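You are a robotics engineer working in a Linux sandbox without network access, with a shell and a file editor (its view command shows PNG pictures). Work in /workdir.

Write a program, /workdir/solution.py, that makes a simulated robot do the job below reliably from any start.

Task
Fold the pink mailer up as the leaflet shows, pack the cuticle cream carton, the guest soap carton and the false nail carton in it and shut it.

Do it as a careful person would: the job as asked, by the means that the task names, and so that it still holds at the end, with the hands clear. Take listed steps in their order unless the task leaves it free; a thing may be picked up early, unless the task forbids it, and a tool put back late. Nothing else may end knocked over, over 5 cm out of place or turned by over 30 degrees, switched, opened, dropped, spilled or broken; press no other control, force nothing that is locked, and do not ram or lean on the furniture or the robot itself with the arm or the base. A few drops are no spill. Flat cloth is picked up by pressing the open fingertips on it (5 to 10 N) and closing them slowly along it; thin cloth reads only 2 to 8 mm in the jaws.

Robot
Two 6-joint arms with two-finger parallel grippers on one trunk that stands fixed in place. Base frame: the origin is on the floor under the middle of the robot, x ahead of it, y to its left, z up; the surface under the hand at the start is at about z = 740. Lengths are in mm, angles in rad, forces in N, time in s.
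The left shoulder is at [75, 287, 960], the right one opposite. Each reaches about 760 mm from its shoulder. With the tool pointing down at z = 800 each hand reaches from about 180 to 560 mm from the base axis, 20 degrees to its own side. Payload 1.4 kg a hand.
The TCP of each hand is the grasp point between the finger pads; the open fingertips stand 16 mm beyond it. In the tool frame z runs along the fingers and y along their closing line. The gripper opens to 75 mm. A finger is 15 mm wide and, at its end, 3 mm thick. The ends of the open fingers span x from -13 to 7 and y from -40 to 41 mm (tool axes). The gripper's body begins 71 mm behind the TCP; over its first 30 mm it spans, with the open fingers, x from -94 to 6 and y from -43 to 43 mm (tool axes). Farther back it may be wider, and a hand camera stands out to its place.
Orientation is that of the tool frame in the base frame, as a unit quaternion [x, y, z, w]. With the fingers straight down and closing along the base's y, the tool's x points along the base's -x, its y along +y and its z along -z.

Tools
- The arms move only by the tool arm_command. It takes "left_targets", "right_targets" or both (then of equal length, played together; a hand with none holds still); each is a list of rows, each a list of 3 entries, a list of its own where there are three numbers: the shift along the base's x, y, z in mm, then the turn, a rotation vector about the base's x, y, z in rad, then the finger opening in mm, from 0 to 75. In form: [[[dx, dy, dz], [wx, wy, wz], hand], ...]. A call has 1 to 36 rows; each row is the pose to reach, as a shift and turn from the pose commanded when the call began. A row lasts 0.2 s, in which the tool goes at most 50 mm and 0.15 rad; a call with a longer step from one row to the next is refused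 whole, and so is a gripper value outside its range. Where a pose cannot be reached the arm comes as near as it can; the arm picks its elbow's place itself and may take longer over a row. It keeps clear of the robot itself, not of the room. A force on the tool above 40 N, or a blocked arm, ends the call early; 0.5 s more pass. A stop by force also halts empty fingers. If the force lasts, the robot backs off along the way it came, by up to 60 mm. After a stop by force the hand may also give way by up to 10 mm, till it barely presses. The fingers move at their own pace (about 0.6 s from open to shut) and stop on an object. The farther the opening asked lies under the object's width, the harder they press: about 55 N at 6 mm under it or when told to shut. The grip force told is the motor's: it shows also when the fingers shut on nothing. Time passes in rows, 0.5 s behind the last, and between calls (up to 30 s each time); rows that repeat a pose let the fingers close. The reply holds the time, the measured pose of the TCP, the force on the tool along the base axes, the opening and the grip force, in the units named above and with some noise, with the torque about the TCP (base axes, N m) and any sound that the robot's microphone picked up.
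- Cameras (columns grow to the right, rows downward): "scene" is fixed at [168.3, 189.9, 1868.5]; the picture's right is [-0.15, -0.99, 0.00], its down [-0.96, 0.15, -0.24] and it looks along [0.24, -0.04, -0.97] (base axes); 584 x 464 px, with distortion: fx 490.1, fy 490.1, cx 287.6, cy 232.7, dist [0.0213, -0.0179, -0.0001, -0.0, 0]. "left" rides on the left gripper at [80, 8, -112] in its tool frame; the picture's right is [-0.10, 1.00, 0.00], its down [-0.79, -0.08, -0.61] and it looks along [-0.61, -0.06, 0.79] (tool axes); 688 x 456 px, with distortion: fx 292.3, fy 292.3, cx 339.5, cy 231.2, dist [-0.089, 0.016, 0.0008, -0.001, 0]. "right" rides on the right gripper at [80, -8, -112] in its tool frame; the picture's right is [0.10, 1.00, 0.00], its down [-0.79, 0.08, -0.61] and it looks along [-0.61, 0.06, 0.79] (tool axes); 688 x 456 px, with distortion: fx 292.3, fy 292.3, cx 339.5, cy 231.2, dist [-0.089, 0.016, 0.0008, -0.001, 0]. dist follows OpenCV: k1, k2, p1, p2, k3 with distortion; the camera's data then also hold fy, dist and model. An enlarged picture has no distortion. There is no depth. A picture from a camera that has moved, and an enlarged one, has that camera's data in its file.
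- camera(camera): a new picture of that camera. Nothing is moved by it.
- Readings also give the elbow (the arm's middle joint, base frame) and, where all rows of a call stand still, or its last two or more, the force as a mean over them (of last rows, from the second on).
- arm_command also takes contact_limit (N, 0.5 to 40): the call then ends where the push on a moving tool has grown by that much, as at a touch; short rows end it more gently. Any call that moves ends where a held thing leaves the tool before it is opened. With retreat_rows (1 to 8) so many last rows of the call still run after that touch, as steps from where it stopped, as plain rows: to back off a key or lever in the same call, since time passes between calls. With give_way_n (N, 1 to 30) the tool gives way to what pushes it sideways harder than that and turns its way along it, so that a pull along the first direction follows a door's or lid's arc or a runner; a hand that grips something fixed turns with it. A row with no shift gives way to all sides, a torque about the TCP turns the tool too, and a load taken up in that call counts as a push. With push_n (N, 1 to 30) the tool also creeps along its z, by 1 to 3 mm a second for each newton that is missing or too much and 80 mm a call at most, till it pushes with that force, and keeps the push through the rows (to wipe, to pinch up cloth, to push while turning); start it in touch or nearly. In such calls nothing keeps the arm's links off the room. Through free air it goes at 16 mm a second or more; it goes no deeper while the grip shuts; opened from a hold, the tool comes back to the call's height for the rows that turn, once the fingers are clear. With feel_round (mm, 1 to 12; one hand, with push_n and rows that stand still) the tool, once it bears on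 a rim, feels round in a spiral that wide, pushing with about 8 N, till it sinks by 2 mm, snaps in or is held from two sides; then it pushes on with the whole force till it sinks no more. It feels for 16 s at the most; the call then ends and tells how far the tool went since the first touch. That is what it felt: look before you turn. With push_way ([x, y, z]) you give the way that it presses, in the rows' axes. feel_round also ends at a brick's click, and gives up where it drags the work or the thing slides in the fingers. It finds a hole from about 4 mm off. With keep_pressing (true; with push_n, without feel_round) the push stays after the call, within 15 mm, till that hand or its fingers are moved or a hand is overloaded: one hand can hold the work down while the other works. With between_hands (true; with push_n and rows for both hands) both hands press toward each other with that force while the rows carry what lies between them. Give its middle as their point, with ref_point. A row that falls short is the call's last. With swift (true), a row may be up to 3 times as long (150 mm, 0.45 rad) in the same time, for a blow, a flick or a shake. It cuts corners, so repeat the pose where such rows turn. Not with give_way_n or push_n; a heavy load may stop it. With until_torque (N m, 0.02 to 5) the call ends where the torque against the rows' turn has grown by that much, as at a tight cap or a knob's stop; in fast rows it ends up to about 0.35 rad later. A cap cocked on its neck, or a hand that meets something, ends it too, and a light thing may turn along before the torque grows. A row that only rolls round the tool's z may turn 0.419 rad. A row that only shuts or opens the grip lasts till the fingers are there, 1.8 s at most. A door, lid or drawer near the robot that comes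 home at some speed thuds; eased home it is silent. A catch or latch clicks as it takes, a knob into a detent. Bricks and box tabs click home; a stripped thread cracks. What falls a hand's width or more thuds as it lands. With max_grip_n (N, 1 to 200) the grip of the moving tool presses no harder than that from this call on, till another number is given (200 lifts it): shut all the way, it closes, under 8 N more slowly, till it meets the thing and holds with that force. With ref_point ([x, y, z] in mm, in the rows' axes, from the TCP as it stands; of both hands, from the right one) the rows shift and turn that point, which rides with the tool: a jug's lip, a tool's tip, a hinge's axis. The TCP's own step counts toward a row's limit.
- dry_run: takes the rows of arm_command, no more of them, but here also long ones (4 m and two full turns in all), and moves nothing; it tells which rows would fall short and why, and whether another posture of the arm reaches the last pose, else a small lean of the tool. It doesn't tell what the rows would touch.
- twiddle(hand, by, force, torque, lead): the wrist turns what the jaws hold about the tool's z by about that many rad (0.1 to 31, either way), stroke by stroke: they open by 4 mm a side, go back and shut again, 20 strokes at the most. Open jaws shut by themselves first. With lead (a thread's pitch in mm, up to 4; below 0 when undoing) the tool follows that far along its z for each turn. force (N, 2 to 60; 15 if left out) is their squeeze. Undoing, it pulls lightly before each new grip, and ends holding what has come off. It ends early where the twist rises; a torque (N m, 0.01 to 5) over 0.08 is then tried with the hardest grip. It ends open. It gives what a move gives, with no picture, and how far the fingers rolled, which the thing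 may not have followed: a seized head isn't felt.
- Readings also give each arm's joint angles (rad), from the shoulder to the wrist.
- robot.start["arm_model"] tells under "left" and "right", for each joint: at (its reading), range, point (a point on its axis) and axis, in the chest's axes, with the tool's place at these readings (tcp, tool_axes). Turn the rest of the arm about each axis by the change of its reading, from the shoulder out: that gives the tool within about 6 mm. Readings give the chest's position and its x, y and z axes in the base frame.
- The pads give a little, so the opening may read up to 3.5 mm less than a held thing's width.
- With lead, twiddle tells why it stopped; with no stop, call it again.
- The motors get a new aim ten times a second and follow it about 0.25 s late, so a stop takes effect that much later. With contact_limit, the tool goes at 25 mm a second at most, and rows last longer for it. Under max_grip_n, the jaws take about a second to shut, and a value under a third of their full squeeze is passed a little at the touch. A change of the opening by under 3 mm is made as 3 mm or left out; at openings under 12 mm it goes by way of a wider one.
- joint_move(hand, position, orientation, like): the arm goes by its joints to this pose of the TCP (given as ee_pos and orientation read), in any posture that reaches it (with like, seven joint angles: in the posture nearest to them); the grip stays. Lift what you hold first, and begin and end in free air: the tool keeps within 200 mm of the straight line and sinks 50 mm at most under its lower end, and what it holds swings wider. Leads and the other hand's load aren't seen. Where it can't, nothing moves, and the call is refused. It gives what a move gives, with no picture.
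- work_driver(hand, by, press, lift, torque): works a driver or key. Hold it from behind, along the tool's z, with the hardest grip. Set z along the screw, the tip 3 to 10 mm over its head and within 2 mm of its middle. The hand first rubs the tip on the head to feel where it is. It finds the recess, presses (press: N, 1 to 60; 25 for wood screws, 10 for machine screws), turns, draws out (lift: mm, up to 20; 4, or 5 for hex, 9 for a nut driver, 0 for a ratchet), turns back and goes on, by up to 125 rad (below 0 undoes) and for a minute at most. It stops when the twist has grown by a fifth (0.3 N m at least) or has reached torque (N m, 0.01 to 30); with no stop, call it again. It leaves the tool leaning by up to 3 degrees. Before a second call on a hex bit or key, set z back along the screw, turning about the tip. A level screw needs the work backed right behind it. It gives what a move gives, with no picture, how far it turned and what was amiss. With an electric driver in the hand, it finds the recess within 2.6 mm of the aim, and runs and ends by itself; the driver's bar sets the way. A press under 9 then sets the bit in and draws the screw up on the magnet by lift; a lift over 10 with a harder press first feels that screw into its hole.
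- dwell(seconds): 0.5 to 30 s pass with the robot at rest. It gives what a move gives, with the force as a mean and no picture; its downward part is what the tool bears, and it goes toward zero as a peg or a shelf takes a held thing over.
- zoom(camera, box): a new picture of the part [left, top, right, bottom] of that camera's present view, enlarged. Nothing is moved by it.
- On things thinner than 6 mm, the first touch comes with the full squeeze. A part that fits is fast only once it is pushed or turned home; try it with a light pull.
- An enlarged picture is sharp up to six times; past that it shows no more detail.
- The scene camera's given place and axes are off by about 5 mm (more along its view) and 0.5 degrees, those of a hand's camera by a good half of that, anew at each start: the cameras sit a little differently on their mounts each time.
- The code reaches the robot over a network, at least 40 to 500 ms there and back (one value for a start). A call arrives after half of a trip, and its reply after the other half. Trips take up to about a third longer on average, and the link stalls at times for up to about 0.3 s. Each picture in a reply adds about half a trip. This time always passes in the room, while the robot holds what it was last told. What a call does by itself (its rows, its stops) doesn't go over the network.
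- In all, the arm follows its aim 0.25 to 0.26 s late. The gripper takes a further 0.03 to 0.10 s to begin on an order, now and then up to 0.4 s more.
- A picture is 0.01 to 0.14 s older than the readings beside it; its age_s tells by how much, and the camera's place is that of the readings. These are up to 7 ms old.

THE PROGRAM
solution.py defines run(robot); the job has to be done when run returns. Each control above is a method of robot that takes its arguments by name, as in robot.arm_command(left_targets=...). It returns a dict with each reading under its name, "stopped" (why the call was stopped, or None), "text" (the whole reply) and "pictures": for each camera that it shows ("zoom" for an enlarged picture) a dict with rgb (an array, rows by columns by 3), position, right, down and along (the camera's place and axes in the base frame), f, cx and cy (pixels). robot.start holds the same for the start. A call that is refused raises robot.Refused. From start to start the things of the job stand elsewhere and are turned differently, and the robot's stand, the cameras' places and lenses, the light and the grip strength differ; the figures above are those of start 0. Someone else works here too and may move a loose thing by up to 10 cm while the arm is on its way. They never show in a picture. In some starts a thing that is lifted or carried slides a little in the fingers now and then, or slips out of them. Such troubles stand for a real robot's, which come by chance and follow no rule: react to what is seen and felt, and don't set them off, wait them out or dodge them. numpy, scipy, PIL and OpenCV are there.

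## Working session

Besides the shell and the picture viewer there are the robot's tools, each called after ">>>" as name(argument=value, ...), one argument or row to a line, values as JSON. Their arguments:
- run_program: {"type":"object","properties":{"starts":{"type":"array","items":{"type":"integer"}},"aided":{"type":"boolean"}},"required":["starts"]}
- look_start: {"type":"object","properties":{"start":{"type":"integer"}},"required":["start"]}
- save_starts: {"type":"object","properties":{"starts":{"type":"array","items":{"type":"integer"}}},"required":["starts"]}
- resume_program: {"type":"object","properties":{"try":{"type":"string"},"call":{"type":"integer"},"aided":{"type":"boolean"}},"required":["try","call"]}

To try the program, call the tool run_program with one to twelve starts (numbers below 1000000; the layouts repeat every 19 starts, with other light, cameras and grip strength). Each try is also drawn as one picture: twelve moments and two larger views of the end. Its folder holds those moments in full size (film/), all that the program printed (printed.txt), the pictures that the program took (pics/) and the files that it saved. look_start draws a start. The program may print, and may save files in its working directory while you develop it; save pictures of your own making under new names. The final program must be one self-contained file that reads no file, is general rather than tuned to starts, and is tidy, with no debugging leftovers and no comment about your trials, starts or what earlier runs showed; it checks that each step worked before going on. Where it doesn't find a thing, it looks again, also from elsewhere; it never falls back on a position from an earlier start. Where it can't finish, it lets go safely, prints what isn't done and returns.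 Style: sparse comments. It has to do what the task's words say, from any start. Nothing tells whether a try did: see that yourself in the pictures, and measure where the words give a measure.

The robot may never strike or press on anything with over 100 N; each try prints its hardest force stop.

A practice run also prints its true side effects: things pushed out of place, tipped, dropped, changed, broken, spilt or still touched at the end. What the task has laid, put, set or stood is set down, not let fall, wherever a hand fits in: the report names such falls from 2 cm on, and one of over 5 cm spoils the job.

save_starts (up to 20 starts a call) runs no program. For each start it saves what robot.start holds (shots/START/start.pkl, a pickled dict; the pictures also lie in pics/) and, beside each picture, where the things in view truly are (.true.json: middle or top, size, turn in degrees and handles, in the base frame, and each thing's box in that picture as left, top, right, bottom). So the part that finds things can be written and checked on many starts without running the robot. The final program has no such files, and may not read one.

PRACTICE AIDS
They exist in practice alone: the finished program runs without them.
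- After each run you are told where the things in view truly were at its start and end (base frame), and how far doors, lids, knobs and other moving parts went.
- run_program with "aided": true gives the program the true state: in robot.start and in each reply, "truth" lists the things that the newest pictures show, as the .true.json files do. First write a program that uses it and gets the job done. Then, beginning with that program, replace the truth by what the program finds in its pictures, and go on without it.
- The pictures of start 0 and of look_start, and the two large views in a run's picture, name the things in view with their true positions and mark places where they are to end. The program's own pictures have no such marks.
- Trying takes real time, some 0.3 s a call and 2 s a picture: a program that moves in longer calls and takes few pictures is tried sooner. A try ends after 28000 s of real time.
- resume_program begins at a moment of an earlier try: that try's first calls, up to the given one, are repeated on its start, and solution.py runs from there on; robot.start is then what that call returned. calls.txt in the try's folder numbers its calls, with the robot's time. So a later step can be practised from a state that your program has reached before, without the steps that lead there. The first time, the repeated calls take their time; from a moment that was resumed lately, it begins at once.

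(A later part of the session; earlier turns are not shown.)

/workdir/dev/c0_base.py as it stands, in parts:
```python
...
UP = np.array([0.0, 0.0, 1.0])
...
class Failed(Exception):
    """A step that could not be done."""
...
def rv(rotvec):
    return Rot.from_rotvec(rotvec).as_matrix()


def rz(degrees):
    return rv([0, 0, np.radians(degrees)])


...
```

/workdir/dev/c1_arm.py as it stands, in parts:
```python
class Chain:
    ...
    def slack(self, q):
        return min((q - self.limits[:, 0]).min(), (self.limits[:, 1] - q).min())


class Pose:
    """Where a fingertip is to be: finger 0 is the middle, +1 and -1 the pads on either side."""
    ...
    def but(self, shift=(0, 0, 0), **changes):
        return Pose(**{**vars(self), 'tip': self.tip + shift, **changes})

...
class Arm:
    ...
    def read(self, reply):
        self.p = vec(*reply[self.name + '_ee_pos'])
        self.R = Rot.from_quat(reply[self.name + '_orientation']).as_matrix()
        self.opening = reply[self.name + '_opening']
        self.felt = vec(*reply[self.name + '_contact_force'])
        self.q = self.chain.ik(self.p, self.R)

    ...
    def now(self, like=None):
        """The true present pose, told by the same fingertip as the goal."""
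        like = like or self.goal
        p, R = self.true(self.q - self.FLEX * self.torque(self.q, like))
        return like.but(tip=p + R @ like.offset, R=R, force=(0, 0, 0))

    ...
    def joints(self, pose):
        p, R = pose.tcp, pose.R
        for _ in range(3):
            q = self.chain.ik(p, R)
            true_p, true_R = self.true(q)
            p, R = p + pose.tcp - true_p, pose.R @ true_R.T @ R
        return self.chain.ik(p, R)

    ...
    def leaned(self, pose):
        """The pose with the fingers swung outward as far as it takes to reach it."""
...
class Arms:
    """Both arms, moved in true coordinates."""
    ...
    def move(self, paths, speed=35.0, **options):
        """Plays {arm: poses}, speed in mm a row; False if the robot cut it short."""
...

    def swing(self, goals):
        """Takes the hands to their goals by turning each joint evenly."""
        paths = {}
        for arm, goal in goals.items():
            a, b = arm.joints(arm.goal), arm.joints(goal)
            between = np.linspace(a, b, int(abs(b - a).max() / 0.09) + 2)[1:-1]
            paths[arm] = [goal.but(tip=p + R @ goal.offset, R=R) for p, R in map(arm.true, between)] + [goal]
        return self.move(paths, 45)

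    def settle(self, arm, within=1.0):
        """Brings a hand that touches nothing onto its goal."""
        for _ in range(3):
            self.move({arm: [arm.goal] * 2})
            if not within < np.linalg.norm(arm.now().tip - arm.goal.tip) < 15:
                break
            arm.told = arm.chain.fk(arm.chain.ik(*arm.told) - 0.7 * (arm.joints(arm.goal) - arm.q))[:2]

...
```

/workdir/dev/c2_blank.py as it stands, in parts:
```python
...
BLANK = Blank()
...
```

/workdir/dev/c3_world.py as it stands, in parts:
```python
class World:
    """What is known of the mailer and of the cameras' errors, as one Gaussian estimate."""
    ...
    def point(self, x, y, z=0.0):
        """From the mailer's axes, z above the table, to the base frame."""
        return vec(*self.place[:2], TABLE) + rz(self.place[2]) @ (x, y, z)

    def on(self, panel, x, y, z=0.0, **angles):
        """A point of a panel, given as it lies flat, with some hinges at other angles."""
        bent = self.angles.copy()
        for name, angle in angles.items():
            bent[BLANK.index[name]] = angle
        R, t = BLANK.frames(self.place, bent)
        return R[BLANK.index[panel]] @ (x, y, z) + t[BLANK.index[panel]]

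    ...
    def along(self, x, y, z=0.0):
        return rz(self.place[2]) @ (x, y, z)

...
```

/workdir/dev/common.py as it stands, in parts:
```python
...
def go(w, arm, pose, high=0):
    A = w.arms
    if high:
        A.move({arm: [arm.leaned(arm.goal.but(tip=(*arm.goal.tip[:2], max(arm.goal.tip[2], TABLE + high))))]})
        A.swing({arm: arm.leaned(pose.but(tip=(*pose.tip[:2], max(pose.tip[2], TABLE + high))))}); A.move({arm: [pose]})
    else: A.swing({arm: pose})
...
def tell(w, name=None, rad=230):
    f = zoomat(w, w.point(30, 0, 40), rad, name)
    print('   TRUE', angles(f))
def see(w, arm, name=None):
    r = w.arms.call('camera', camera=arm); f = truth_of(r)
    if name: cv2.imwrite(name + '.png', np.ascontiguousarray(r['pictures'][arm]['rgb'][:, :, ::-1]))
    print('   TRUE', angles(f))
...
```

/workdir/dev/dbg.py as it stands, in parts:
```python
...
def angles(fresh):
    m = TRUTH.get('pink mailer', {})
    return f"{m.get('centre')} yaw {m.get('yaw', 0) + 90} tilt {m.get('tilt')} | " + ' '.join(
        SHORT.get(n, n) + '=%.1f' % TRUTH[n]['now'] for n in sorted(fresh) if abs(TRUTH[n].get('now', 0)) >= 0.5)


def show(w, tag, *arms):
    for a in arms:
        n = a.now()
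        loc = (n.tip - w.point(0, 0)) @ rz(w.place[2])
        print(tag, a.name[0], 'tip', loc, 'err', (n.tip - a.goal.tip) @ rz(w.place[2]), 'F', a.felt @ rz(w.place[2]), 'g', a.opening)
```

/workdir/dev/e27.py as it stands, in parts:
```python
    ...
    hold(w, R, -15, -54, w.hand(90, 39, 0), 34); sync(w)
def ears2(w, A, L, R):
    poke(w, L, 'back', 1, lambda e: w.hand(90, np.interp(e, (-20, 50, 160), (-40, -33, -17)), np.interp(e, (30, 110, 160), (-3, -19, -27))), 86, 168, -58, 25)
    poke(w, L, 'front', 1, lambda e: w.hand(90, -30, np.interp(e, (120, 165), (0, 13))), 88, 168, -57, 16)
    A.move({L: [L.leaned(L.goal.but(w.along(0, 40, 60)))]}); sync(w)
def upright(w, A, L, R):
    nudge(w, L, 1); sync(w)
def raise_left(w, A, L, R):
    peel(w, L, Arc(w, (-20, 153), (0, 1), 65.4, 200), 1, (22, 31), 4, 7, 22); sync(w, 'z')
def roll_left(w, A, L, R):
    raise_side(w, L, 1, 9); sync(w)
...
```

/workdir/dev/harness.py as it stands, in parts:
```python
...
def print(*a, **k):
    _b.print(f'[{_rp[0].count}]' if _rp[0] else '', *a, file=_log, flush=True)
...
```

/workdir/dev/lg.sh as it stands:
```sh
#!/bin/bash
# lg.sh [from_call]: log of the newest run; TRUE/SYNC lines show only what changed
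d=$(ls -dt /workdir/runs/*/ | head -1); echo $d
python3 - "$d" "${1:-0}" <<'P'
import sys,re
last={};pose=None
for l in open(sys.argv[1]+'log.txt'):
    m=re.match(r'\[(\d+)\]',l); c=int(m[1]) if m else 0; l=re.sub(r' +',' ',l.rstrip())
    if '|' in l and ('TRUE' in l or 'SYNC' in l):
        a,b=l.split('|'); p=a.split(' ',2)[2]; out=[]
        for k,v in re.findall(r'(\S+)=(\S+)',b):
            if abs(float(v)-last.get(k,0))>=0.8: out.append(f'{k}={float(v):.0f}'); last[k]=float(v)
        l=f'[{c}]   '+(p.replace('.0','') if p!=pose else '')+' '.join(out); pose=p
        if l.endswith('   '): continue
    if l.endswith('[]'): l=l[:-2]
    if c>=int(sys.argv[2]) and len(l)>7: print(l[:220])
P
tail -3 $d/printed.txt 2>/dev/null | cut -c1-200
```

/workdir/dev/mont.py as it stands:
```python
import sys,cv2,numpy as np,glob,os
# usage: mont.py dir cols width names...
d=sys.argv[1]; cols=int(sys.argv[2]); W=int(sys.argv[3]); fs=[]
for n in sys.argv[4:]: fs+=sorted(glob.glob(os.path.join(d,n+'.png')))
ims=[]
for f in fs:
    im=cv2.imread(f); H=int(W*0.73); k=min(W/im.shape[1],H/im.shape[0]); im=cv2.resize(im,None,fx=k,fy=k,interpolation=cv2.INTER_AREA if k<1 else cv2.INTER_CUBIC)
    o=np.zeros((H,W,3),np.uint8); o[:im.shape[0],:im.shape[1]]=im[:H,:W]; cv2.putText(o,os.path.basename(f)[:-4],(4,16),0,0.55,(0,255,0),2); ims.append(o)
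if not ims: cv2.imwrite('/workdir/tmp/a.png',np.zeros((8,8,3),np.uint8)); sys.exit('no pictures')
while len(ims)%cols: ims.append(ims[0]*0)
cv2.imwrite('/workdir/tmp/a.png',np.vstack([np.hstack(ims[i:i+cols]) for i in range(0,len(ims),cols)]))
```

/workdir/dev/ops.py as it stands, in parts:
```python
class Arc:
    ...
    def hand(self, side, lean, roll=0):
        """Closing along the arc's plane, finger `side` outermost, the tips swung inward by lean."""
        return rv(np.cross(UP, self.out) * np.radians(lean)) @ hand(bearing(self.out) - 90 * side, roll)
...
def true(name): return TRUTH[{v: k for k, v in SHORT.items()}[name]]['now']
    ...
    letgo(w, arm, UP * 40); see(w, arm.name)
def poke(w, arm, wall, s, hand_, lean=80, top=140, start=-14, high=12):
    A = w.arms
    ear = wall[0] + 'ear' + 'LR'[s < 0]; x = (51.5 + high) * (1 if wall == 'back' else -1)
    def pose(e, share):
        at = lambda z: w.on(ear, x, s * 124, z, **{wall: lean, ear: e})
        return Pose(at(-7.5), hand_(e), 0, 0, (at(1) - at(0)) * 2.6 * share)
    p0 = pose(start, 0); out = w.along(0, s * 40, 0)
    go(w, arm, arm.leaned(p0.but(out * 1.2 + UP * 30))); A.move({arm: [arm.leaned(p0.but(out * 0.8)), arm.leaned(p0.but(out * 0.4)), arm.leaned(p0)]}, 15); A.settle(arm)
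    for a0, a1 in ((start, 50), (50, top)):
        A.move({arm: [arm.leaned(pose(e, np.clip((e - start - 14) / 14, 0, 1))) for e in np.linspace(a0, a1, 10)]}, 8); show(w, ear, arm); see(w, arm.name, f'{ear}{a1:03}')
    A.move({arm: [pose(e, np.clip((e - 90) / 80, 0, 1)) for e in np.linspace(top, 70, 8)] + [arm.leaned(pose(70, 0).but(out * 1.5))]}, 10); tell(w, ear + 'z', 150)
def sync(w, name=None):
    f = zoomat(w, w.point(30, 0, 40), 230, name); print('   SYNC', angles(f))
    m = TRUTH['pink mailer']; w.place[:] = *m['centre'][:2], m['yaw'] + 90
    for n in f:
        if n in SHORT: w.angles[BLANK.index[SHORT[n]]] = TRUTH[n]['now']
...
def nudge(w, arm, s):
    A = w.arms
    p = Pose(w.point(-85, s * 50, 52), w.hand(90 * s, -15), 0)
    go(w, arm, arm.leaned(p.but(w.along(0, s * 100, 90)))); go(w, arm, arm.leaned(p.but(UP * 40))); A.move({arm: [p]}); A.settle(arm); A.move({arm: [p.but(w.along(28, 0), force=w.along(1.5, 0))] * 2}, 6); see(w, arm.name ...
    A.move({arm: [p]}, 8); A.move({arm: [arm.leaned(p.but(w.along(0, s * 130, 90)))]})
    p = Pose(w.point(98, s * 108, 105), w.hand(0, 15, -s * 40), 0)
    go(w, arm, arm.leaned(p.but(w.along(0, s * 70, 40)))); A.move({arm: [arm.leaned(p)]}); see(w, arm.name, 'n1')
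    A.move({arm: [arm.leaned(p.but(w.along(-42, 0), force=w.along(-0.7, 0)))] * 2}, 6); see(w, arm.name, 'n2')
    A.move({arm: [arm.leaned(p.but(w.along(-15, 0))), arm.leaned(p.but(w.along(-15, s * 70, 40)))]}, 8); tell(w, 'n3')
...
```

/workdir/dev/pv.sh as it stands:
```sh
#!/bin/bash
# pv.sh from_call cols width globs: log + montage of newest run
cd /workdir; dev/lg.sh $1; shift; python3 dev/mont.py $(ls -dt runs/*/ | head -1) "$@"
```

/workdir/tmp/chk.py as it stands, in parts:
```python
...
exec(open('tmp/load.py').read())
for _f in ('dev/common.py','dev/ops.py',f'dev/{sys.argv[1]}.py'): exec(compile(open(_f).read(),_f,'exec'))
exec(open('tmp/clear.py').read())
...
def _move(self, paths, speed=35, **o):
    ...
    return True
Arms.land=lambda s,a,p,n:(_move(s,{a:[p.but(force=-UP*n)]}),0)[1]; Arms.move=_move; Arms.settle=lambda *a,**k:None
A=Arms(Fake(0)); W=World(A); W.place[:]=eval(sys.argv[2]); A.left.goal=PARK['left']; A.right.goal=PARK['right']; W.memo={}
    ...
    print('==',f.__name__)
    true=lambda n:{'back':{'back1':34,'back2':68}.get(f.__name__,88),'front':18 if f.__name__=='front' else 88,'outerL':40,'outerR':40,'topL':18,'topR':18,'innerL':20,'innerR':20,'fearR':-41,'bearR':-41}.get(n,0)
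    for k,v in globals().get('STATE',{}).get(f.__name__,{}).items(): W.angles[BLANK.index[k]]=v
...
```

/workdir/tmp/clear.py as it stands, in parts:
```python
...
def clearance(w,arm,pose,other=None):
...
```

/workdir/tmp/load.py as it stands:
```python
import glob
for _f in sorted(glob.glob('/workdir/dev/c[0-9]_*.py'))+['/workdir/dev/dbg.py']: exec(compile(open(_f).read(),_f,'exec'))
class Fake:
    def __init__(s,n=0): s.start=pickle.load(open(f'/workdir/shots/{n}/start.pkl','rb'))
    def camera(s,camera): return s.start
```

View /workdir/tmp/a.png

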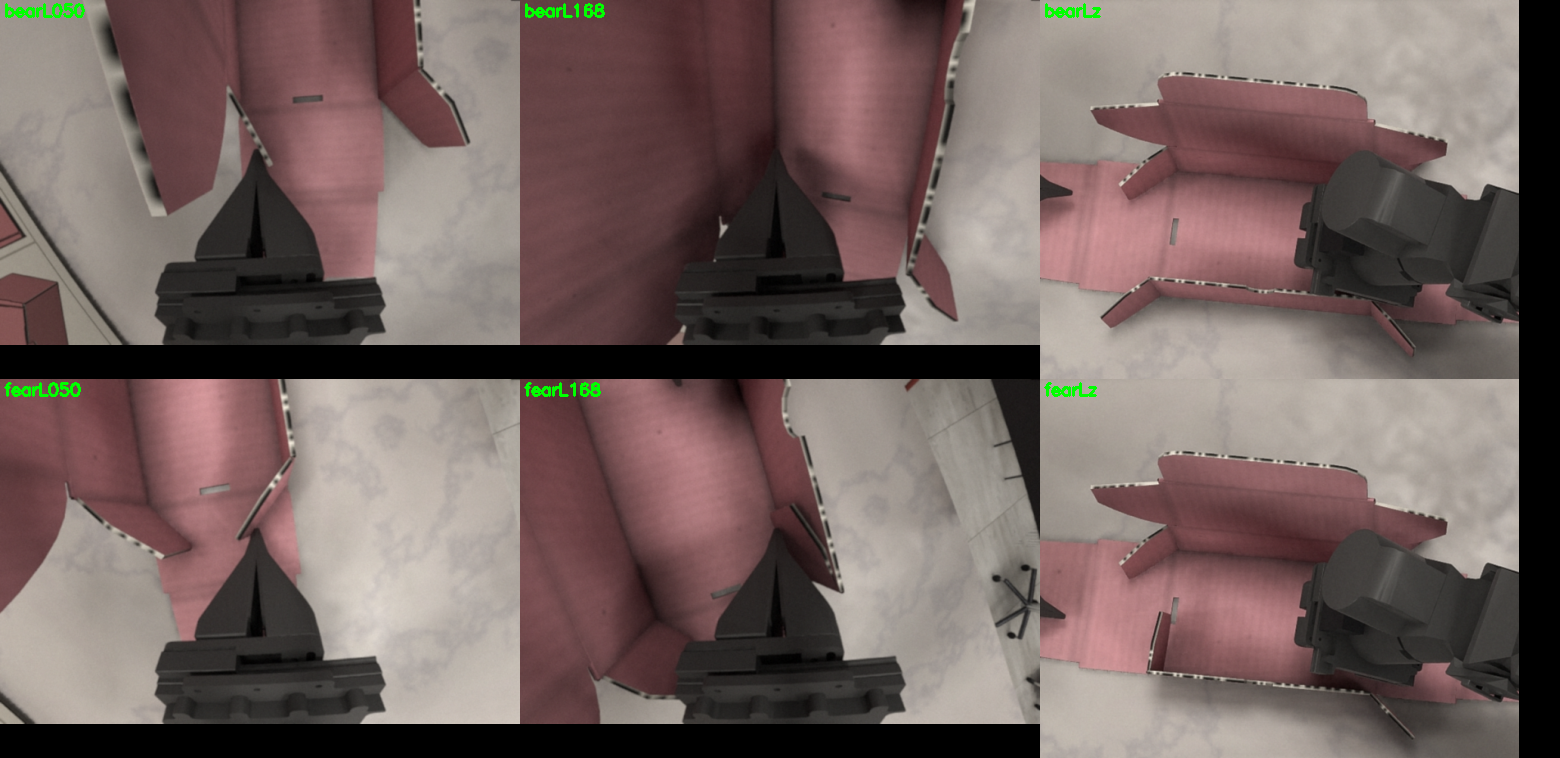

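```bash
cd /workdir && sed -i 's/(-3, -19, -27))), 86, 168, -58, 25)/(-3, -17, -24))), 87, 166, -58, 13)/; s/(0, 13))), 88, 168, -57, 16)/(0, 13))), 88, 162, -57, 14)/' dev/e27.py && python3 tmp/chk.py e27 '(362,263,-17)' ears_left | head -5; dev/mk.sh e27 068 ears2
```

```text
== ears_left
  near: r/finger/front 5 at [-15 -54   7]; r/finger/fearR 5 at [-15 -54   7]
== ears2
  near: l/flare/table 1 at [89 99 12]; l/cam/wingL 0 at [ 89 107  12]; l/finger/innerL 3 at [ 74 118  13]; l/rail/front 4 at [28 54 16]; l/rail/fearL 5 at [35 49 15]; l/cam/HAND 4 at [35 49 15]
== upright
068_start0 273
```

>>> resume_program(
  try="068_start0",
  call=273,
  aided=true,
)

```text
start 0: the program ran to its end; ended at 578 s after 97 calls; force stops 1, the hardest at 49 N; side effects: gift is still touched; picture: runs/069_start0/film.png
truly, at the start (base frame, mm): pink mailer middle [381.0, 204.0, 741.0], turned -89.0 degrees; cuticle cream carton middle [433.0, -132.0, 753.0], turned 134.0 degrees; pink mailer top [385.0, 204.0, 743.0], turned -89.0 degrees; guest soap carton middle [389.0, -173.0, 752.0], turned 134.0 degrees; false nail carton middle [344.0, -216.0, 752.0], turned 134.0 degrees; gift tray middle [389.0, -173.0, 746.0], turned 134.0 degrees; pink mailer right front ear middle [301.0, 95.0, 741.0], turned to -0.0 degrees (shut 90.0, open 0.0); pink mailer right inner wall middle [384.0, 15.0, 741.0], turned to -0.0 degrees (shut 90.0, open 0.0); pink mailer front wall middle [299.0, 202.0, 741.0], turned to 0.0 degrees (shut 90.0, open 0.0); pink mailer right outer wall middle [383.0, 84.0, 741.0], turned to -0.0 degrees (shut 90.0, open 0.0); pink mailer right wall top middle [383.0, 49.0, 741.0], turned to -0.0 degrees (shut 90.0, open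 0.0); pink mailer right back ear middle [464.0, 97.0, 741.0], turned to 0.0 degrees (shut 90.0, open 0.0); pink mailer left front ear middle [298.0, 310.0, 741.0], turned to -0.0 degrees (shut 90.0, open 0.0); pink mailer back wall middle [464.0, 205.0, 741.0], turned to -0.0 degrees (shut 90.0, open 0.0); pink mailer left outer wall middle [379.0, 324.0, 741.0], turned to -0.0 degrees (shut 90.0, open 0.0); pink mailer left wall top middle [379.0, 358.0, 741.0], turned to -0.0 degrees (shut 90.0, open 0.0)
truly, at the end (base frame, mm): pink mailer middle [361.0, 265.0, 741.0], turned -106.0 degrees; cuticle cream carton middle [433.0, -132.0, 753.0], turned 134.0 degrees; pink mailer top [365.0, 264.0, 743.0], turned -106.0 degrees; guest soap carton middle [389.0, -173.0, 752.0], turned 134.0 degrees; false nail carton middle [344.0, -216.0, 752.0], turned 134.0 degrees; pink mailer left front ear middle [357.0, 353.0, 770.0], turned to 92.8 degrees (shut 90.0, open 0.0); pink mailer left outer wall middle [394.0, 380.0, 742.0], turned to 0.2 degrees (shut 90.0, open 0.0); pink mailer right outer wall middle [328.0, 149.0, 742.0], turned to 0.1 degrees (shut 90.0, open 0.0); pink mailer right front ear middle [271.0, 184.0, 772.0], turned to -40.5 degrees (shut 90.0, open 0.0); pink mailer left back ear middle [432.0, 355.0, 772.0], turned to 22.1 degrees (shut 90.0, open 0.0); pink mailer front wall middle [313.0, 278.0, 773.0], turned to 92.6 degrees (shut 90.0, open 0.0); pink mailer left wall top middle [403.0, 414.0, 742.0], turned to 0.6 degrees (shut 90.0, open 0.0); pink mailer right back ear middle [398.0, 149.0, 771.0], turned to -42.5 degrees (shut 90.0, open 0.0); pink mailer right wall top middle [319.0, 116.0, 742.0], turned to -0.2 degrees (shut 90.0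, open 0.0); pink mailer back wall middle [411.0, 251.0, 773.0], turned to 88.8 degrees (shut 90.0, open 0.0); pink mailer left lid wing middle [439.0, 347.0, 854.0], turned to 0.4 degrees (shut 90.0, open 0.0)
truly, parts that move: pink mailer right front ear turns from 90 (shut) to 0 (open) degrees: -0 at the start, -40.5 to -0 on the way, -40.5 at the end; pink mailer right inner wall turns from 90 (shut) to 0 (open) degrees: -0 at the start, -0 to 0.3 on the way, 0.2 at the end; pink mailer front wall turns from 90 (shut) to 0 (open) degrees: 0 at the start, 0 to 94.8 on the way, 92.6 at the end; pink mailer right outer wall turns from 90 (shut) to 0 (open) degrees: -0 at the start, -0 to 0.1 on the way, 0.1 at the end; pink mailer right wall top turns from 90 (shut) to 0 (open) degrees: -0 at the start, -0.3 to -0 on the way, -0.2 at the end; pink mailer right back ear turns from 90 (shut) to 0 (open) degrees: 0 at the start, -42.6 to 0 on the way, -42.5 at the end; pink mailer left front ear turns from 90 (shut) to 0 (open) degrees: -0 at the start, -40.5 to 172 on the way, 92.8 at the end; pink mailer back wall turns from 90 (shut) to 0 (open) degrees: -0 at the start, -0 to 96.8 on the way, 88.8 at the end
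```

```bash
cd /workdir && dev/pv.sh 252 4 400 'bearL*' 'r[0-9]*'
```

```text
/workdir/runs/069_start0/
[273] == ears2
[279] bearL l tip [ 1.7 106.2 17.4] err [-25.4 -9.6 1.7] F [ 2.3 3. -2. ] g 0.0
[280]   [361, 262, 741] yaw -17 tilt 0 back=93 front=95 bearL=22 fearL=-40 bearR=-43 fearR=-40
[281] bearL l tip [24.8 44.3 17. ] err [-10.7 -4.6 1.7] F [ 1.7 2.9 -1.3] g 0.0
[282]   wingL=1
[289] fearL l tip [-40.1 113.1 16.7] err [-13.2 -2.8 0.5] F [-4.9 -1.5 1.5] g 0.0
[290]   fearL=32
[291] fearL l tip [-49.6 48.1 13.3] err [-16.8 -2.1 -2.7] F [ 0.6 -0.1 2.2] g 0.0
[292]   front=80 fearL=172 wingR=1
[294]   fearL=93
[296] == upright
[302]   front=84
[309]   back=97 wingL=14 lid=1
[311]   wingL=1
[312] == raise_left
[317] land 0.1685847389552464
[317] landed l tip [-37.7 150.7 3.8] err [-3.7 1.5 -1.4] F [ 2.9 -0.2 19.4] g 74.9
[318] shut l tip [-36.7 150. 4. ] err [-2.8 0.9 -1.2] F [ 1.6 0.6 19.5] g 70.7
[319] peeled l tip [-37.6 150. 4.6] err [-3.6 0.9 -1.5] F [ 1.5 0.2 15. ] g 66.5
[320]   innerL=13 topL=12
[322] shut l tip [-38.1 153.4 4.7] err [-4.1 4.2 -0.5] F [ 1. -1.1 11.5] g 66.1
[323] peeled l tip [-39.6 143. 1.2] err [-5.6 -6.2 -5.2] F [2.7 2.5 8.7] g 50.9
[324]   topL=1
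[325] CUT stopped in row 3 (left hand): the force on the tool passed its limit at 49 N (the readings are from after the stop); the commanded pose is now the measured one 
[328] == roll_left
[339] land 1.706588992583761
[342] in l tip [-16.8 218. 5.2] err [ 1.2 3.8 -1.2] F [ 0.7 8. -1.3] g 50.2
[343] raised l tip [-18. 69.1 120. ] err [ 0. -4.6 2.7] F [ 3. 1.9 -0.9] g 17.1
[344]   [362, 263, 741] yaw -17 tilt 0 back=93 wingL=0 flap=-1
[345] over l tip [-20.4 36. 69.6] err [-2.4 0.9 0.4] F [-1. -0.8 1.1] g 17.1
[346]   back=91
[349]   innerL=1
[350] == lock2
[357] roll l tip [-20.8 63.4 88. ] err [-2.8 -1.8 0.2] F [ 0.4 3.5 -1.5] g 44.8
[358] roll l tip [-20.2 52.1 71.7] err [-2.2 -2.9 -0.1] F [ 1.4 3.4 -1.5] g 42.2
[359] roll l tip [-25.1 46.7 52.7] err [-7.1 -9.7 -0.1] F [ 2. 2.2 -1.5] g 36.1
[360] roll l tip [-23.3 50.7 33.3] err [ -5.3 -13.8 -1.6] F [ 0.8 1.8 -1.8] g 26.2
[361] roll l tip [-19.2 58.3 30.8] err [ -1.2 -17.3 -0. ] F [ 0.1 -0.2 -0.1] g 15.2
[362]   fearL=117
[362] == seat_left
[363] pinch l tip [-15.7 85.5 28.9] err [ 2.3 0.5 -0.1] F [ 3.2 -1.5 3.7] g 2.7
[364]   [361, 265, 741] yaw -16 tilt 0 back=90 front=86 fearL=91
[365] slid l tip [-11. 85.9 24.7] err [7. 0.9 0.7] F [ 3.5 -0.9 8.2] g 2.7
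[366]   front=92
[367] slid l tip [-10.3 85.4 22.5] err [7.7 0.4 3.5] F [-1. -0.9 17.9] g 3.0
[370]   fearL=93
```

```bash
cd /workdir && python3 - <<'E'
s=open('dev/c1_arm.py').read()
s=s.replace("    def swing(self, goals):",'''    def track(self, arm, path, speed, every=2, limit=14, **options):
        """Follows the poses, making up on the way for what the soft joints lose sideways."""
        extra = np.zeros(3)
        for i in range(0, len(path), every):
            part = path[i:i + every]
            if not self.move({arm: [pose.but(extra) for pose in part]}, speed, **options):
                return False
            extra += 0.7 * (part[-1].tip - arm.now().tip) * (1, 1, 0)
            extra *= limit / max(limit, np.linalg.norm(extra))
        return True

    def swing(self, goals):''')
open('dev/c1_arm.py','w').write(s)
s=open('dev/ops.py').read()
a=s.index("def poke("); b=s.index("def sync(")
s=s[:a]+'''def poke(w, arm, wall, s, hand_, lean=80, top=140, start=-14, high=12):
    A = w.arms
    ear = wall[0] + 'ear' + 'LR'[s < 0]; x = (51.5 + high) * (1 if wall == 'back' else -1)
    def pose(e, share):
        r = np.interp(e, (0, 40, 120, 160), (37, 33, 33, 36))
        at = lambda z: w.on(ear, x, s * (85 + r), z, **{wall: lean - np.interp(e, (100, 160), (0, 4)), ear: e})
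        return arm.leaned(Pose(at(-6.5), hand_(e), 0, 0, (at(1) - at(0)) * 2.6 * share))
    p0 = pose(start, 0); out = w.along(0, s * 40, 0)
    go(w, arm, arm.leaned(p0.but(out * 1.2 + UP * 30))); A.move({arm: [arm.leaned(p0.but(out * 0.8)), arm.leaned(p0.but(out * 0.4)), p0]}, 15); A.settle(arm)
    A.track(arm, [pose(e, np.clip((e - start - 14) / 14, 0, 1)) for e in [*np.linspace(start, top, 22), top, top]], 8); show(w, ear, arm); see(w, arm.name, f'{ear}1')
    A.move({arm: [pose(e, np.clip((e - 90) / 80, 0, 1)) for e in np.linspace(top, 70, 8)] + [arm.leaned(pose(70, 0).but(out * 1.5))]}, 10); tell(w, ear + 'z', 150)
'''+s[b:]
s=s.replace("A.move({arm: [p.but(w.along(28, 0), force=w.along(1.5, 0))] * 2}, 6)","A.track(arm, [p.but(w.along(d, 0), force=w.along(1, 0)) for d in (20, 26, 29, 29)], 6, 1, 10)")
s=s.replace("A.move({arm: [arm.leaned(p.but(w.along(-42, 0), force=w.along(-0.7, 0)))] * 2}, 6)","A.track(arm, [arm.leaned(p.but(w.along(-d, 0))) for d in (20, 32, 40, 40)], 6, 1, 10)")
open('dev/ops.py','w').write(s)
s=open('dev/e27.py').read()
a=s.index("def ears2"); b=s.index("def upright")
s=s[:a]+'''def ears2(w, A, L, R):
    A.move({R: [R.goal.but(R=w.hand(90, 39, 14))]}, 3); tell(w)
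    poke(w, L, 'back', 1, lambda e: w.hand(90, np.interp(e, (-20, 50, 160), (-40, -33, -17)), np.interp(e, (30, 110, 160), (-3, -17, -24))), 87, 164, -58, 17)
    A.move({R: [R.goal.but(R=w.hand(90, 39, -11))]}, 3); tell(w)
    poke(w, L, 'front', 1, lambda e: w.hand(90, -30, np.interp(e, (120, 165), (0, 13))), 87, 164, -57, 17)
    A.move({R: [R.goal.but(R=w.hand(90, 39, 0))]}, 3)
    A.move({L: [L.leaned(L.goal.but(w.along(0, 40, 60)))]}); sync(w)
    if min(true('fearL'), true('bearL')) < 75: raise Failed('ears')
'''+s[b:]
open('dev/e27.py','w').write(s)
s=open('tmp/chk.py').read()
s=s.replace("'fearR':-41,'bearR':-41}","'fearR':-41,'bearR':-41,'fearL':88,'bearL':88}").replace("Arms.move=_move;","Arms.move=_move; Arms.track=lambda s,a,p,*x,**k:_move(s,{a:p});")
open('tmp/chk.py','w').write(s)
E
python3 tmp/chk.py e27 '(362,263,-17)' ears_left | head -7; dev/mk.sh e27 068 ears2
```

```text
== ears_left
  near: r/finger/front 5 at [-15 -54   7]; r/finger/fearR 5 at [-15 -54   7]
== ears2
  near: r/finger/floor -1 at [-15 -54   7]; r/rail/lid -1 at [-15 -54   7]; r/rail/wingR 1 at [-15 -54   7]; r/motor/wingR 0 at [-15 -54   7]; l/cam/wingL 1 at [87 99 17]; l/flare/table 5 at [87 99 17]; l/finger/innerL 5 at [ 80 111  17]; l/rail/wingL 5 at [19 92 20]; l/rail/lid 5 at [38 52 20]; r/finger/front -1 at [-15 -54   7]; r/finger/fearR 2 at [-15 -54   7]; l/finger/front 3 at [-38  52  20]
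== upright
  near: l/finger/front -1 at [-56  50  52]; l/finger/fearL 5 at [-65  50  52]; l/finger/wingL -1 at [ 72 108 105]
== raise_left
068_start0 273
```

>>> resume_program(
  try="068_start0",
  call=273,
  aided=true,
)

```text
start 0: the program crashed; ended at 481 s after 48 calls; force stops 0; side effects: gift is still touched; picture: runs/070_start0/film.png
truly, at the start (base frame, mm): pink mailer middle [381.0, 204.0, 741.0], turned -89.0 degrees; cuticle cream carton middle [433.0, -132.0, 753.0], turned 134.0 degrees; pink mailer top [385.0, 204.0, 743.0], turned -89.0 degrees; guest soap carton middle [389.0, -173.0, 752.0], turned 134.0 degrees; false nail carton middle [344.0, -216.0, 752.0], turned 134.0 degrees; gift tray middle [389.0, -173.0, 746.0], turned 134.0 degrees; pink mailer right front ear middle [301.0, 95.0, 741.0], turned to -0.0 degrees (shut 90.0, open 0.0); pink mailer right inner wall middle [384.0, 15.0, 741.0], turned to -0.0 degrees (shut 90.0, open 0.0); pink mailer front wall middle [299.0, 202.0, 741.0], turned to 0.0 degrees (shut 90.0, open 0.0); pink mailer right outer wall middle [383.0, 84.0, 741.0], turned to -0.0 degrees (shut 90.0, open 0.0); pink mailer right wall top middle [383.0, 49.0, 741.0], turned to -0.0 degrees (shut 90.0, open 0.0); pink mailer right back ear middle [464.0, 97.0, 741.0], turned to 0.0 degrees (shut 90.0, open 0.0); pink mailer left front ear middle [298.0, 310.0, 741.0], turned to -0.0 degrees (shut 90.0, open 0.0); pink mailer back wall middle [464.0, 205.0, 741.0], turned to -0.0 degrees (shut 90.0, open 0.0); pink mailer left outer wall middle [379.0, 324.0, 741.0], turned to -0.0 degrees (shut 90.0, open 0.0); pink mailer left wall top middle [379.0, 358.0, 741.0], turned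 to -0.0 degrees (shut 90.0, open 0.0)
truly, at the end (base frame, mm): pink mailer middle [362.0, 262.0, 741.0], turned -107.0 degrees; cuticle cream carton middle [433.0, -132.0, 753.0], turned 134.0 degrees; pink mailer top [366.0, 261.0, 743.0], turned -107.0 degrees; guest soap carton middle [389.0, -173.0, 752.0], turned 134.0 degrees; false nail carton middle [344.0, -216.0, 752.0], turned 134.0 degrees; pink mailer right outer wall middle [326.0, 148.0, 742.0], turned to 0.0 degrees (shut 90.0, open 0.0); pink mailer right front ear middle [264.0, 186.0, 769.0], turned to -40.5 degrees (shut 90.0, open 0.0); pink mailer front wall middle [309.0, 279.0, 772.0], turned to 81.2 degrees (shut 90.0, open 0.0); pink mailer right wall top middle [316.0, 115.0, 742.0], turned to -0.3 degrees (shut 90.0, open 0.0); pink mailer right back ear middle [399.0, 144.0, 769.0], turned to -42.6 degrees (shut 90.0, open 0.0); pink mailer left inner wall middle [419.0, 442.0, 742.0], turned to 0.1 degrees (shut 90.0, open 0.0); pink mailer back wall middle [415.0, 246.0, 773.0], turned to 82.8 degrees (shut 90.0, open 0.0); pink mailer left wall top middle [409.0, 410.0, 742.0], turned to 0.1 degrees (shut 90.0, open 0.0); pink mailer right inner wall middle [305.0, 82.0, 742.0], turned to 0.2 degrees (shut 90.0, open 0.0); pink mailer right lid wing middle [396.0, 147.0, 853.0], turned to 0.9 degrees (shut 90.0, open 0.0); pink mailer left outer wall middle [398.0, 377.0, 741.0], turned to -0.0 degrees (shut 90.0, open 0.0)
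truly, parts that move: pink mailer right front ear turns from 90 (shut) to 0 (open) degrees: -0 at the start, -40.5 to -0 on the way, -40.5 at the end; pink mailer right inner wall turns from 90 (shut) to 0 (open) degrees: -0 at the start, -0 to 0.2 on the way, 0.2 at the end; pink mailer front wall turns from 90 (shut) to 0 (open) degrees: 0 at the start, 0 to 95.5 on the way, 81.2 at the end; pink mailer right outer wall turns from 90 (shut) to 0 (open) degrees: -0 at the start, -0 to -0 on the way, 0 at the end; pink mailer right wall top turns from 90 (shut) to 0 (open) degrees: -0 at the start, -0.3 to -0 on the way, -0.3 at the end; pink mailer right back ear turns from 90 (shut) to 0 (open) degrees: 0 at the start, -42.6 to 0 on the way, -42.6 at the end; pink mailer left front ear turns from 90 (shut) to 0 (open) degrees: -0 at the start, -40.5 to 160.4 on the way, 87.9 at the end; pink mailer back wall turns from 90 (shut) to 0 (open) degrees: -0 at the start, -0 to 90.7 on the way, 82.8 at the end
Traceback (most recent call last):
  File "solution.py", line 1003, in run
    f(w, w.arms, w.arms.left, w.arms.right)
    ~^^^^^^^^^^^^^^^^^^^^^^^^^^^^^^^^^^^^^^
  File "solution.py", line 958, in ears2
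    if min(true('fearL'), true('bearL')) < 75: raise Failed('ears')
                                               ^^^^^^^^^^^^^^^^^^^^
<run_path>.Failed: ears
```

```bash
cd /workdir && dev/pv.sh 252 4 400 '?earL*' 'r[0-9]*'
```

```text
/workdir/runs/070_start0/
[273] == ears2
[276]   [362, 263, 741] yaw -17 tilt 0 back=82 front=95 fearL=-40 wingL=1 bearR=-43 fearR=-40 wingR=1
[293] bearL l tip [39.2 54.1 27.8] err [ 5.9 -8.3 7.5] F [ 1.8 2.5 -2.8] g 0.0
[294]   [362, 262, 741] yaw -17 tilt 0 back=83 bearL=-43 lid=-2
[315] fearL l tip [-40.6 52.7 20.8] err [-4.7 3. 0.5] F [0.2 0.4 0. ] g 0.0
[316]   front=82 fearL=160
[318]   fearL=88
    if min(true('fearL'), true('bearL')) < 75: raise Failed('ears')
                                               ^^^^^^^^^^^^^^^^^^^^
<run_path>.Failed: ears
```

```bash
cd /workdir && python3 - <<'E'
s=open('dev/e27.py').read()
a=s.index("    poke(w, L, 'back'"); b=s.index("    A.move({R: [R.goal.but(R=w.hand(90, 39, -11))]}")
s=s[:a]+"    poke(w, L, 'back', 1, lambda e: rv(w.along(-1, 0) * np.radians(np.interp(e, (40, 160), (50, 42)))) @ w.hand(0, np.interp(e, (40, 160), (34, 42))), 85, 164, -62, 18)\n"+s[b:]
s=s.replace("w.hand(90, 39, 14)","w.hand(90, 39, 12)")
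open('dev/e27.py','w').write(s)
E
python3 tmp/chk.py e27 '(362,263,-17)' ears_left | head -7; dev/mk.sh e27 068 ears2
```

```text
== ears_left
  near: r/finger/front 5 at [-15 -54   7]; r/finger/fearR 5 at [-15 -54   7]
== ears2
  near: r/finger/floor -0 at [-15 -54   7]; r/rail/lid -1 at [-15 -54   7]; r/rail/wingR -1 at [-15 -54   7]; r/motor/wingR 6 at [-15 -54   7]; l/rail/wingL -1 at [89 97 16]; l/finger/wingL -1 at [28 61 23]; r/finger/front -1 at [-15 -54   7]; r/finger/fearR 2 at [-15 -54   7]; l/finger/front 3 at [-38  52  20]
== upright
  near: l/finger/front -1 at [-56  50  52]; l/finger/fearL 5 at [-65  50  52]; l/finger/wingL -1 at [ 72 108 105]
== raise_left
068_start0 273
```

```bash
cd /workdir && cat tmp/load.py; cat > tmp/scan.py <<'E'
import sys, itertools
exec(open('tmp/load.py').read()); exec(open('tmp/clear.py').read())
A=Arms(Fake(0)); w=World(A); w.place[:]=(362,263,-17)
for k,v in dict(front=88,back=86,fearL=-41).items(): w.angles[BLANK.index[k]]=v
L=A.left
for e,xy in ((-45,(98,108)),(-20,(73,116)),(0,(60,120)),(45,(33,113)),(90,(19,90)),(130,(23,66)),(164,(36,52))):
    w.angles[BLANK.index['bearL']]=e; out=[]
    for h,lean,ahead,f in itertools.product((20,),range(30,66,5),range(15,55,5),(-15,0,15,30)):
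        p=Pose(w.point(*xy,h), rz(f)@rv(w.along(-1,0)*np.radians(lean))@w.hand(0,ahead),0)
        sl=L.chain.slack(L.joints(p))
        if sl<0.05: continue
        c=clearance(w,L,p); c={k:v for k,v in c.items() if k!=('finger','bearL')}
        k=min(c,key=c.get); out.append((round(min(c[k],14),0),-abs(lean-50)-abs(ahead-35)-abs(f),lean,ahead,f,k,round(sl,2)))
    print(e,*sorted(out,reverse=True)[:3],sep='\n   ')
E
python3 tmp/scan.py
```

```text
import glob
for _f in sorted(glob.glob('/workdir/dev/c[0-9]_*.py'))+['/workdir/dev/dbg.py']: exec(compile(open(_f).read(),_f,'exec'))
class Fake:
    def __init__(s,n=0): s.start=pickle.load(open(f'/workdir/shots/{n}/start.pkl','rb'))
    def camera(s,camera): return s.start
-45
   (np.float64(14.0), -20, 60, 25, 0, ('rail', 'innerL'), np.float64(0.15))
   (np.float64(14.0), -20, 55, 20, 0, ('rail', 'wingL'), np.float64(0.1))
   (14, -45, 60, 15, 15, ('rail', 'innerL'), np.float64(0.38))
-20
   (14, 0, 50, 35, 0, ('cam', 'fearL'), np.float64(0.52))
   (14, -5, 55, 35, 0, ('rail', 'innerL'), np.float64(0.46))
   (14, -5, 50, 30, 0, ('finger', 'outerL'), np.float64(0.57))
0
   (np.float64(14.0), -15, 50, 20, 0, ('finger', 'outerL'), np.float64(0.28))
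   (np.float64(14.0), -20, 55, 20, 0, ('finger', 'outerL'), np.float64(0.12))
   (np.float64(14.0), -20, 50, 15, 0, ('finger', 'outerL'), np.float64(0.11))
45
   (np.float64(14.0), -15, 50, 20, 0, ('finger', 'outerL'), np.float64(0.34))
   (np.float64(14.0), -20, 55, 20, 0, ('finger', 'outerL'), np.float64(0.2))
   (np.float64(14.0), -20, 50, 15, 0, ('finger', 'outerL'), np.float64(0.21))
90
   (np.float64(14.0), -20, 55, 20, 0, ('finger', 'outerL'), np.float64(0.33))
   (np.float64(14.0), -30, 60, 15, 0, ('finger', 'outerL'), np.float64(0.06))
   (np.float64(14.0), -30, 50, 20, 15, ('finger', 'outerL'), np.float64(0.62))
130
   (np.float64(14.0), -45, 50, 20, 30, ('finger', 'floor'), np.float64(0.63))
   (np.float64(14.0), -50, 55, 20, 30, ('finger', 'floor'), np.float64(0.55))
   (np.float64(14.0), -55, 60, 20, 30, ('rail', 'outerL'), np.float64(0.46))
164
   (np.float64(12.0), -55, 60, 20, 30, ('finger', 'back'), np.float64(0.47))
   (np.float64(10.0), -60, 60, 15, 30, ('finger', 'wingL'), np.float64(0.47))
   (np.float64(9.0), -45, 55, 25, 30, ('finger', 'wingL'), np.float64(0.57))
```

```bash
cd /workdir && python3 - <<'E'
s=open('dev/e27.py').read()
a=s.index("    poke(w, L, 'back'"); b=s.index("    A.move({R: [R.goal.but(R=w.hand(90, 39, -11))]}")
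s=s[:a]+"    poke(w, L, 'back', 1, lambda e: rz(np.interp(e, (60, 150), (0, 30))) @ rv(w.along(-1, 0) * np.radians(56)) @ w.hand(0, 23), 85, 164, -62, 20)\n"+s[b:]
open('dev/e27.py','w').write(s)
s=open('dev/ops.py').read()
s=s.replace("        return arm.leaned(Pose(at(-6.5), hand_(e), 0, 0, (at(1) - at(0)) * 2.6 * share))","        tip = at(-6.5); short = 108 - s * (tip - w.point(0, 0)) @ w.along(0, 1)\n        if e < 0 < short: tip = tip + w.along(0, s * short)\n        return arm.leaned(Pose(tip, hand_(e), 0, 0, (at(1) - at(0)) * 2.6 * share))")
open('dev/ops.py','w').write(s)
E
python3 tmp/chk.py e27 '(362,263,-17)' ears_left | sed -n 3,6p; dev/mk.sh e27 068 ears2
```

```text
== ears2
  near: r/finger/floor -0 at [-15 -54   7]; r/rail/lid -1 at [-15 -54   7]; r/rail/wingR -1 at [-15 -54   7]; r/motor/wingR 6 at [-15 -54   7]; l/finger/wingL 3 at [39 52 24]; r/finger/front -1 at [-15 -54   7]; r/finger/fearR 2 at [-15 -54   7]; l/finger/front 3 at [-38  52  20]
== upright
  near: l/finger/front -1 at [-56  50  52]; l/finger/fearL 5 at [-65  50  52]; l/finger/wingL -1 at [ 72 108 105]
068_start0 273
```

>>> resume_program(
  try="068_start0",
  call=273,
  aided=true,
)

```text
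start 0: the program crashed; ended at 485 s after 48 calls; force stops 0; side effects: gift is still touched; picture: runs/071_start0/film.png
truly, at the start (base frame, mm): pink mailer middle [381.0, 204.0, 741.0], turned -89.0 degrees; cuticle cream carton middle [433.0, -132.0, 753.0], turned 134.0 degrees; pink mailer top [385.0, 204.0, 743.0], turned -89.0 degrees; guest soap carton middle [389.0, -173.0, 752.0], turned 134.0 degrees; false nail carton middle [344.0, -216.0, 752.0], turned 134.0 degrees; gift tray middle [389.0, -173.0, 746.0], turned 134.0 degrees; pink mailer right front ear middle [301.0, 95.0, 741.0], turned to -0.0 degrees (shut 90.0, open 0.0); pink mailer right inner wall middle [384.0, 15.0, 741.0], turned to -0.0 degrees (shut 90.0, open 0.0); pink mailer front wall middle [299.0, 202.0, 741.0], turned to 0.0 degrees (shut 90.0, open 0.0); pink mailer right outer wall middle [383.0, 84.0, 741.0], turned to -0.0 degrees (shut 90.0, open 0.0); pink mailer right wall top middle [383.0, 49.0, 741.0], turned to -0.0 degrees (shut 90.0, open 0.0); pink mailer right back ear middle [464.0, 97.0, 741.0], turned to 0.0 degrees (shut 90.0, open 0.0); pink mailer left front ear middle [298.0, 310.0, 741.0], turned to -0.0 degrees (shut 90.0, open 0.0); pink mailer back wall middle [464.0, 205.0, 741.0], turned to -0.0 degrees (shut 90.0, open 0.0); pink mailer left outer wall middle [379.0, 324.0, 741.0], turned to -0.0 degrees (shut 90.0, open 0.0); pink mailer left wall top middle [379.0, 358.0, 741.0], turned to -0.0 degrees (shut 90.0, open 0.0)
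truly, at the end (base frame, mm): pink mailer middle [362.0, 262.0, 741.0], turned -107.0 degrees; cuticle cream carton middle [433.0, -132.0, 753.0], turned 134.0 degrees; pink mailer top [366.0, 261.0, 743.0], turned -107.0 degrees; guest soap carton middle [389.0, -173.0, 752.0], turned 134.0 degrees; false nail carton middle [344.0, -216.0, 752.0], turned 134.0 degrees; pink mailer right outer wall middle [326.0, 148.0, 742.0], turned to 0.0 degrees (shut 90.0, open 0.0); pink mailer right front ear middle [264.0, 186.0, 769.0], turned to -40.5 degrees (shut 90.0, open 0.0); pink mailer front wall middle [308.0, 279.0, 772.0], turned to 80.2 degrees (shut 90.0, open 0.0); pink mailer right wall top middle [316.0, 115.0, 742.0], turned to -0.3 degrees (shut 90.0, open 0.0); pink mailer right back ear middle [398.0, 145.0, 770.0], turned to -42.6 degrees (shut 90.0, open 0.0); pink mailer left inner wall middle [419.0, 443.0, 742.0], turned to 0.1 degrees (shut 90.0, open 0.0); pink mailer back wall middle [415.0, 246.0, 773.0], turned to 83.8 degrees (shut 90.0, open 0.0); pink mailer left wall top middle [409.0, 410.0, 742.0], turned to 0.1 degrees (shut 90.0, open 0.0); pink mailer right inner wall middle [306.0, 82.0, 742.0], turned to 0.2 degrees (shut 90.0, open 0.0); pink mailer right lid wing middle [393.0, 148.0, 854.0], turned to 0.9 degrees (shut 90.0, open 0.0); pink mailer left outer wall middle [398.0, 377.0, 741.0], turned to -0.0 degrees (shut 90.0, open 0.0)
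truly, parts that move: pink mailer right front ear turns from 90 (shut) to 0 (open) degrees: -0 at the start, -40.5 to -0 on the way, -40.5 at the end; pink mailer right inner wall turns from 90 (shut) to 0 (open) degrees: -0 at the start, -0 to 0.2 on the way, 0.2 at the end; pink mailer front wall turns from 90 (shut) to 0 (open) degrees: 0 at the start, 0 to 95 on the way, 80.2 at the end; pink mailer right outer wall turns from 90 (shut) to 0 (open) degrees: -0 at the start, -0 to -0 on the way, 0 at the end; pink mailer right wall top turns from 90 (shut) to 0 (open) degrees: -0 at the start, -0.3 to -0 on the way, -0.3 at the end; pink mailer right back ear turns from 90 (shut) to 0 (open) degrees: 0 at the start, -42.6 to 0 on the way, -42.6 at the end; pink mailer left front ear turns from 90 (shut) to 0 (open) degrees: -0 at the start, -40.5 to 157.9 on the way, 87.5 at the end; pink mailer back wall turns from 90 (shut) to 0 (open) degrees: -0 at the start, -0 to 90.7 on the way, 83.8 at the end
Traceback (most recent call last):
  File "solution.py", line 1005, in run
    f(w, w.arms, w.arms.left, w.arms.right)
    ~^^^^^^^^^^^^^^^^^^^^^^^^^^^^^^^^^^^^^^
  File "solution.py", line 960, in ears2
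    if min(true('fearL'), true('bearL')) < 75: raise Failed('ears')
                                               ^^^^^^^^^^^^^^^^^^^^
<run_path>.Failed: ears
```

```bash
cd /workdir && dev/pv.sh 252 4 400 '?earL*' 'r[0-9]*'
```

```text
/workdir/runs/071_start0/
[273] == ears2
[276]   [362, 263, 741] yaw -17 tilt 0 back=84 front=95 fearL=-40 wingL=1 bearR=-43 fearR=-40 wingR=1
[293] bearL l tip [41.7 55.1 27.3] err [-0.4 -4.9 3.6] F [ 1.2 1.4 -3.1] g 0.0
[294]   [362, 262, 741] yaw -17 tilt 0 bearL=-43
[315] fearL l tip [-39.6 53.9 22.2] err [-3.8 -0. 2. ] F [-1.7 -0.6 1.6] g 0.0
[316]   front=80 fearL=157
[318]   fearL=88
    if min(true('fearL'), true('bearL')) < 75: raise Failed('ears')
                                               ^^^^^^^^^^^^^^^^^^^^
<run_path>.Failed: ears
```

```bash
cd /workdir && python3 dev/mont.py runs/071_start0/ 3 520 'bearL*' 'fearLz*'; grep -n 'bearL' runs/071_start0/log.txt | cut -c1-250
```

```text
3:[293] bearL l tip [41.7 55.1 27.3] err [-0.4 -4.9  3.6] F [ 1.2  1.4 -3.1] g 0.0
4:[294]    TRUE [362.0, 262.0, 741.0] yaw -17.0 tilt 0 | back=83.8 front=94.8 bearL=-42.7 fearL=-40.5 wingL=1.4 bearR=-42.6 fearR=-40.5
5:[296]    TRUE [362.0, 262.0, 741.0] yaw -17.0 tilt 0 | back=83.8 front=94.8 bearL=-42.6 fearL=-40.5 bearR=-42.6 fearR=-40.5
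6:[298]    TRUE [362.0, 262.0, 741.0] yaw -17.0 tilt 0 | back=83.8 front=94.8 bearL=-42.6 fearL=-40.5 bearR=-42.6 fearR=-40.5
8:[316]    TRUE [362.0, 262.0, 741.0] yaw -17.0 tilt 0 | back=83.8 front=80.2 bearL=-42.6 fearL=156.6 bearR=-42.6 fearR=-40.5
9:[318]    TRUE [362.0, 262.0, 741.0] yaw -17.0 tilt 0 | back=83.8 front=80.2 bearL=-42.6 fearL=87.5 bearR=-42.6 fearR=-40.5
```

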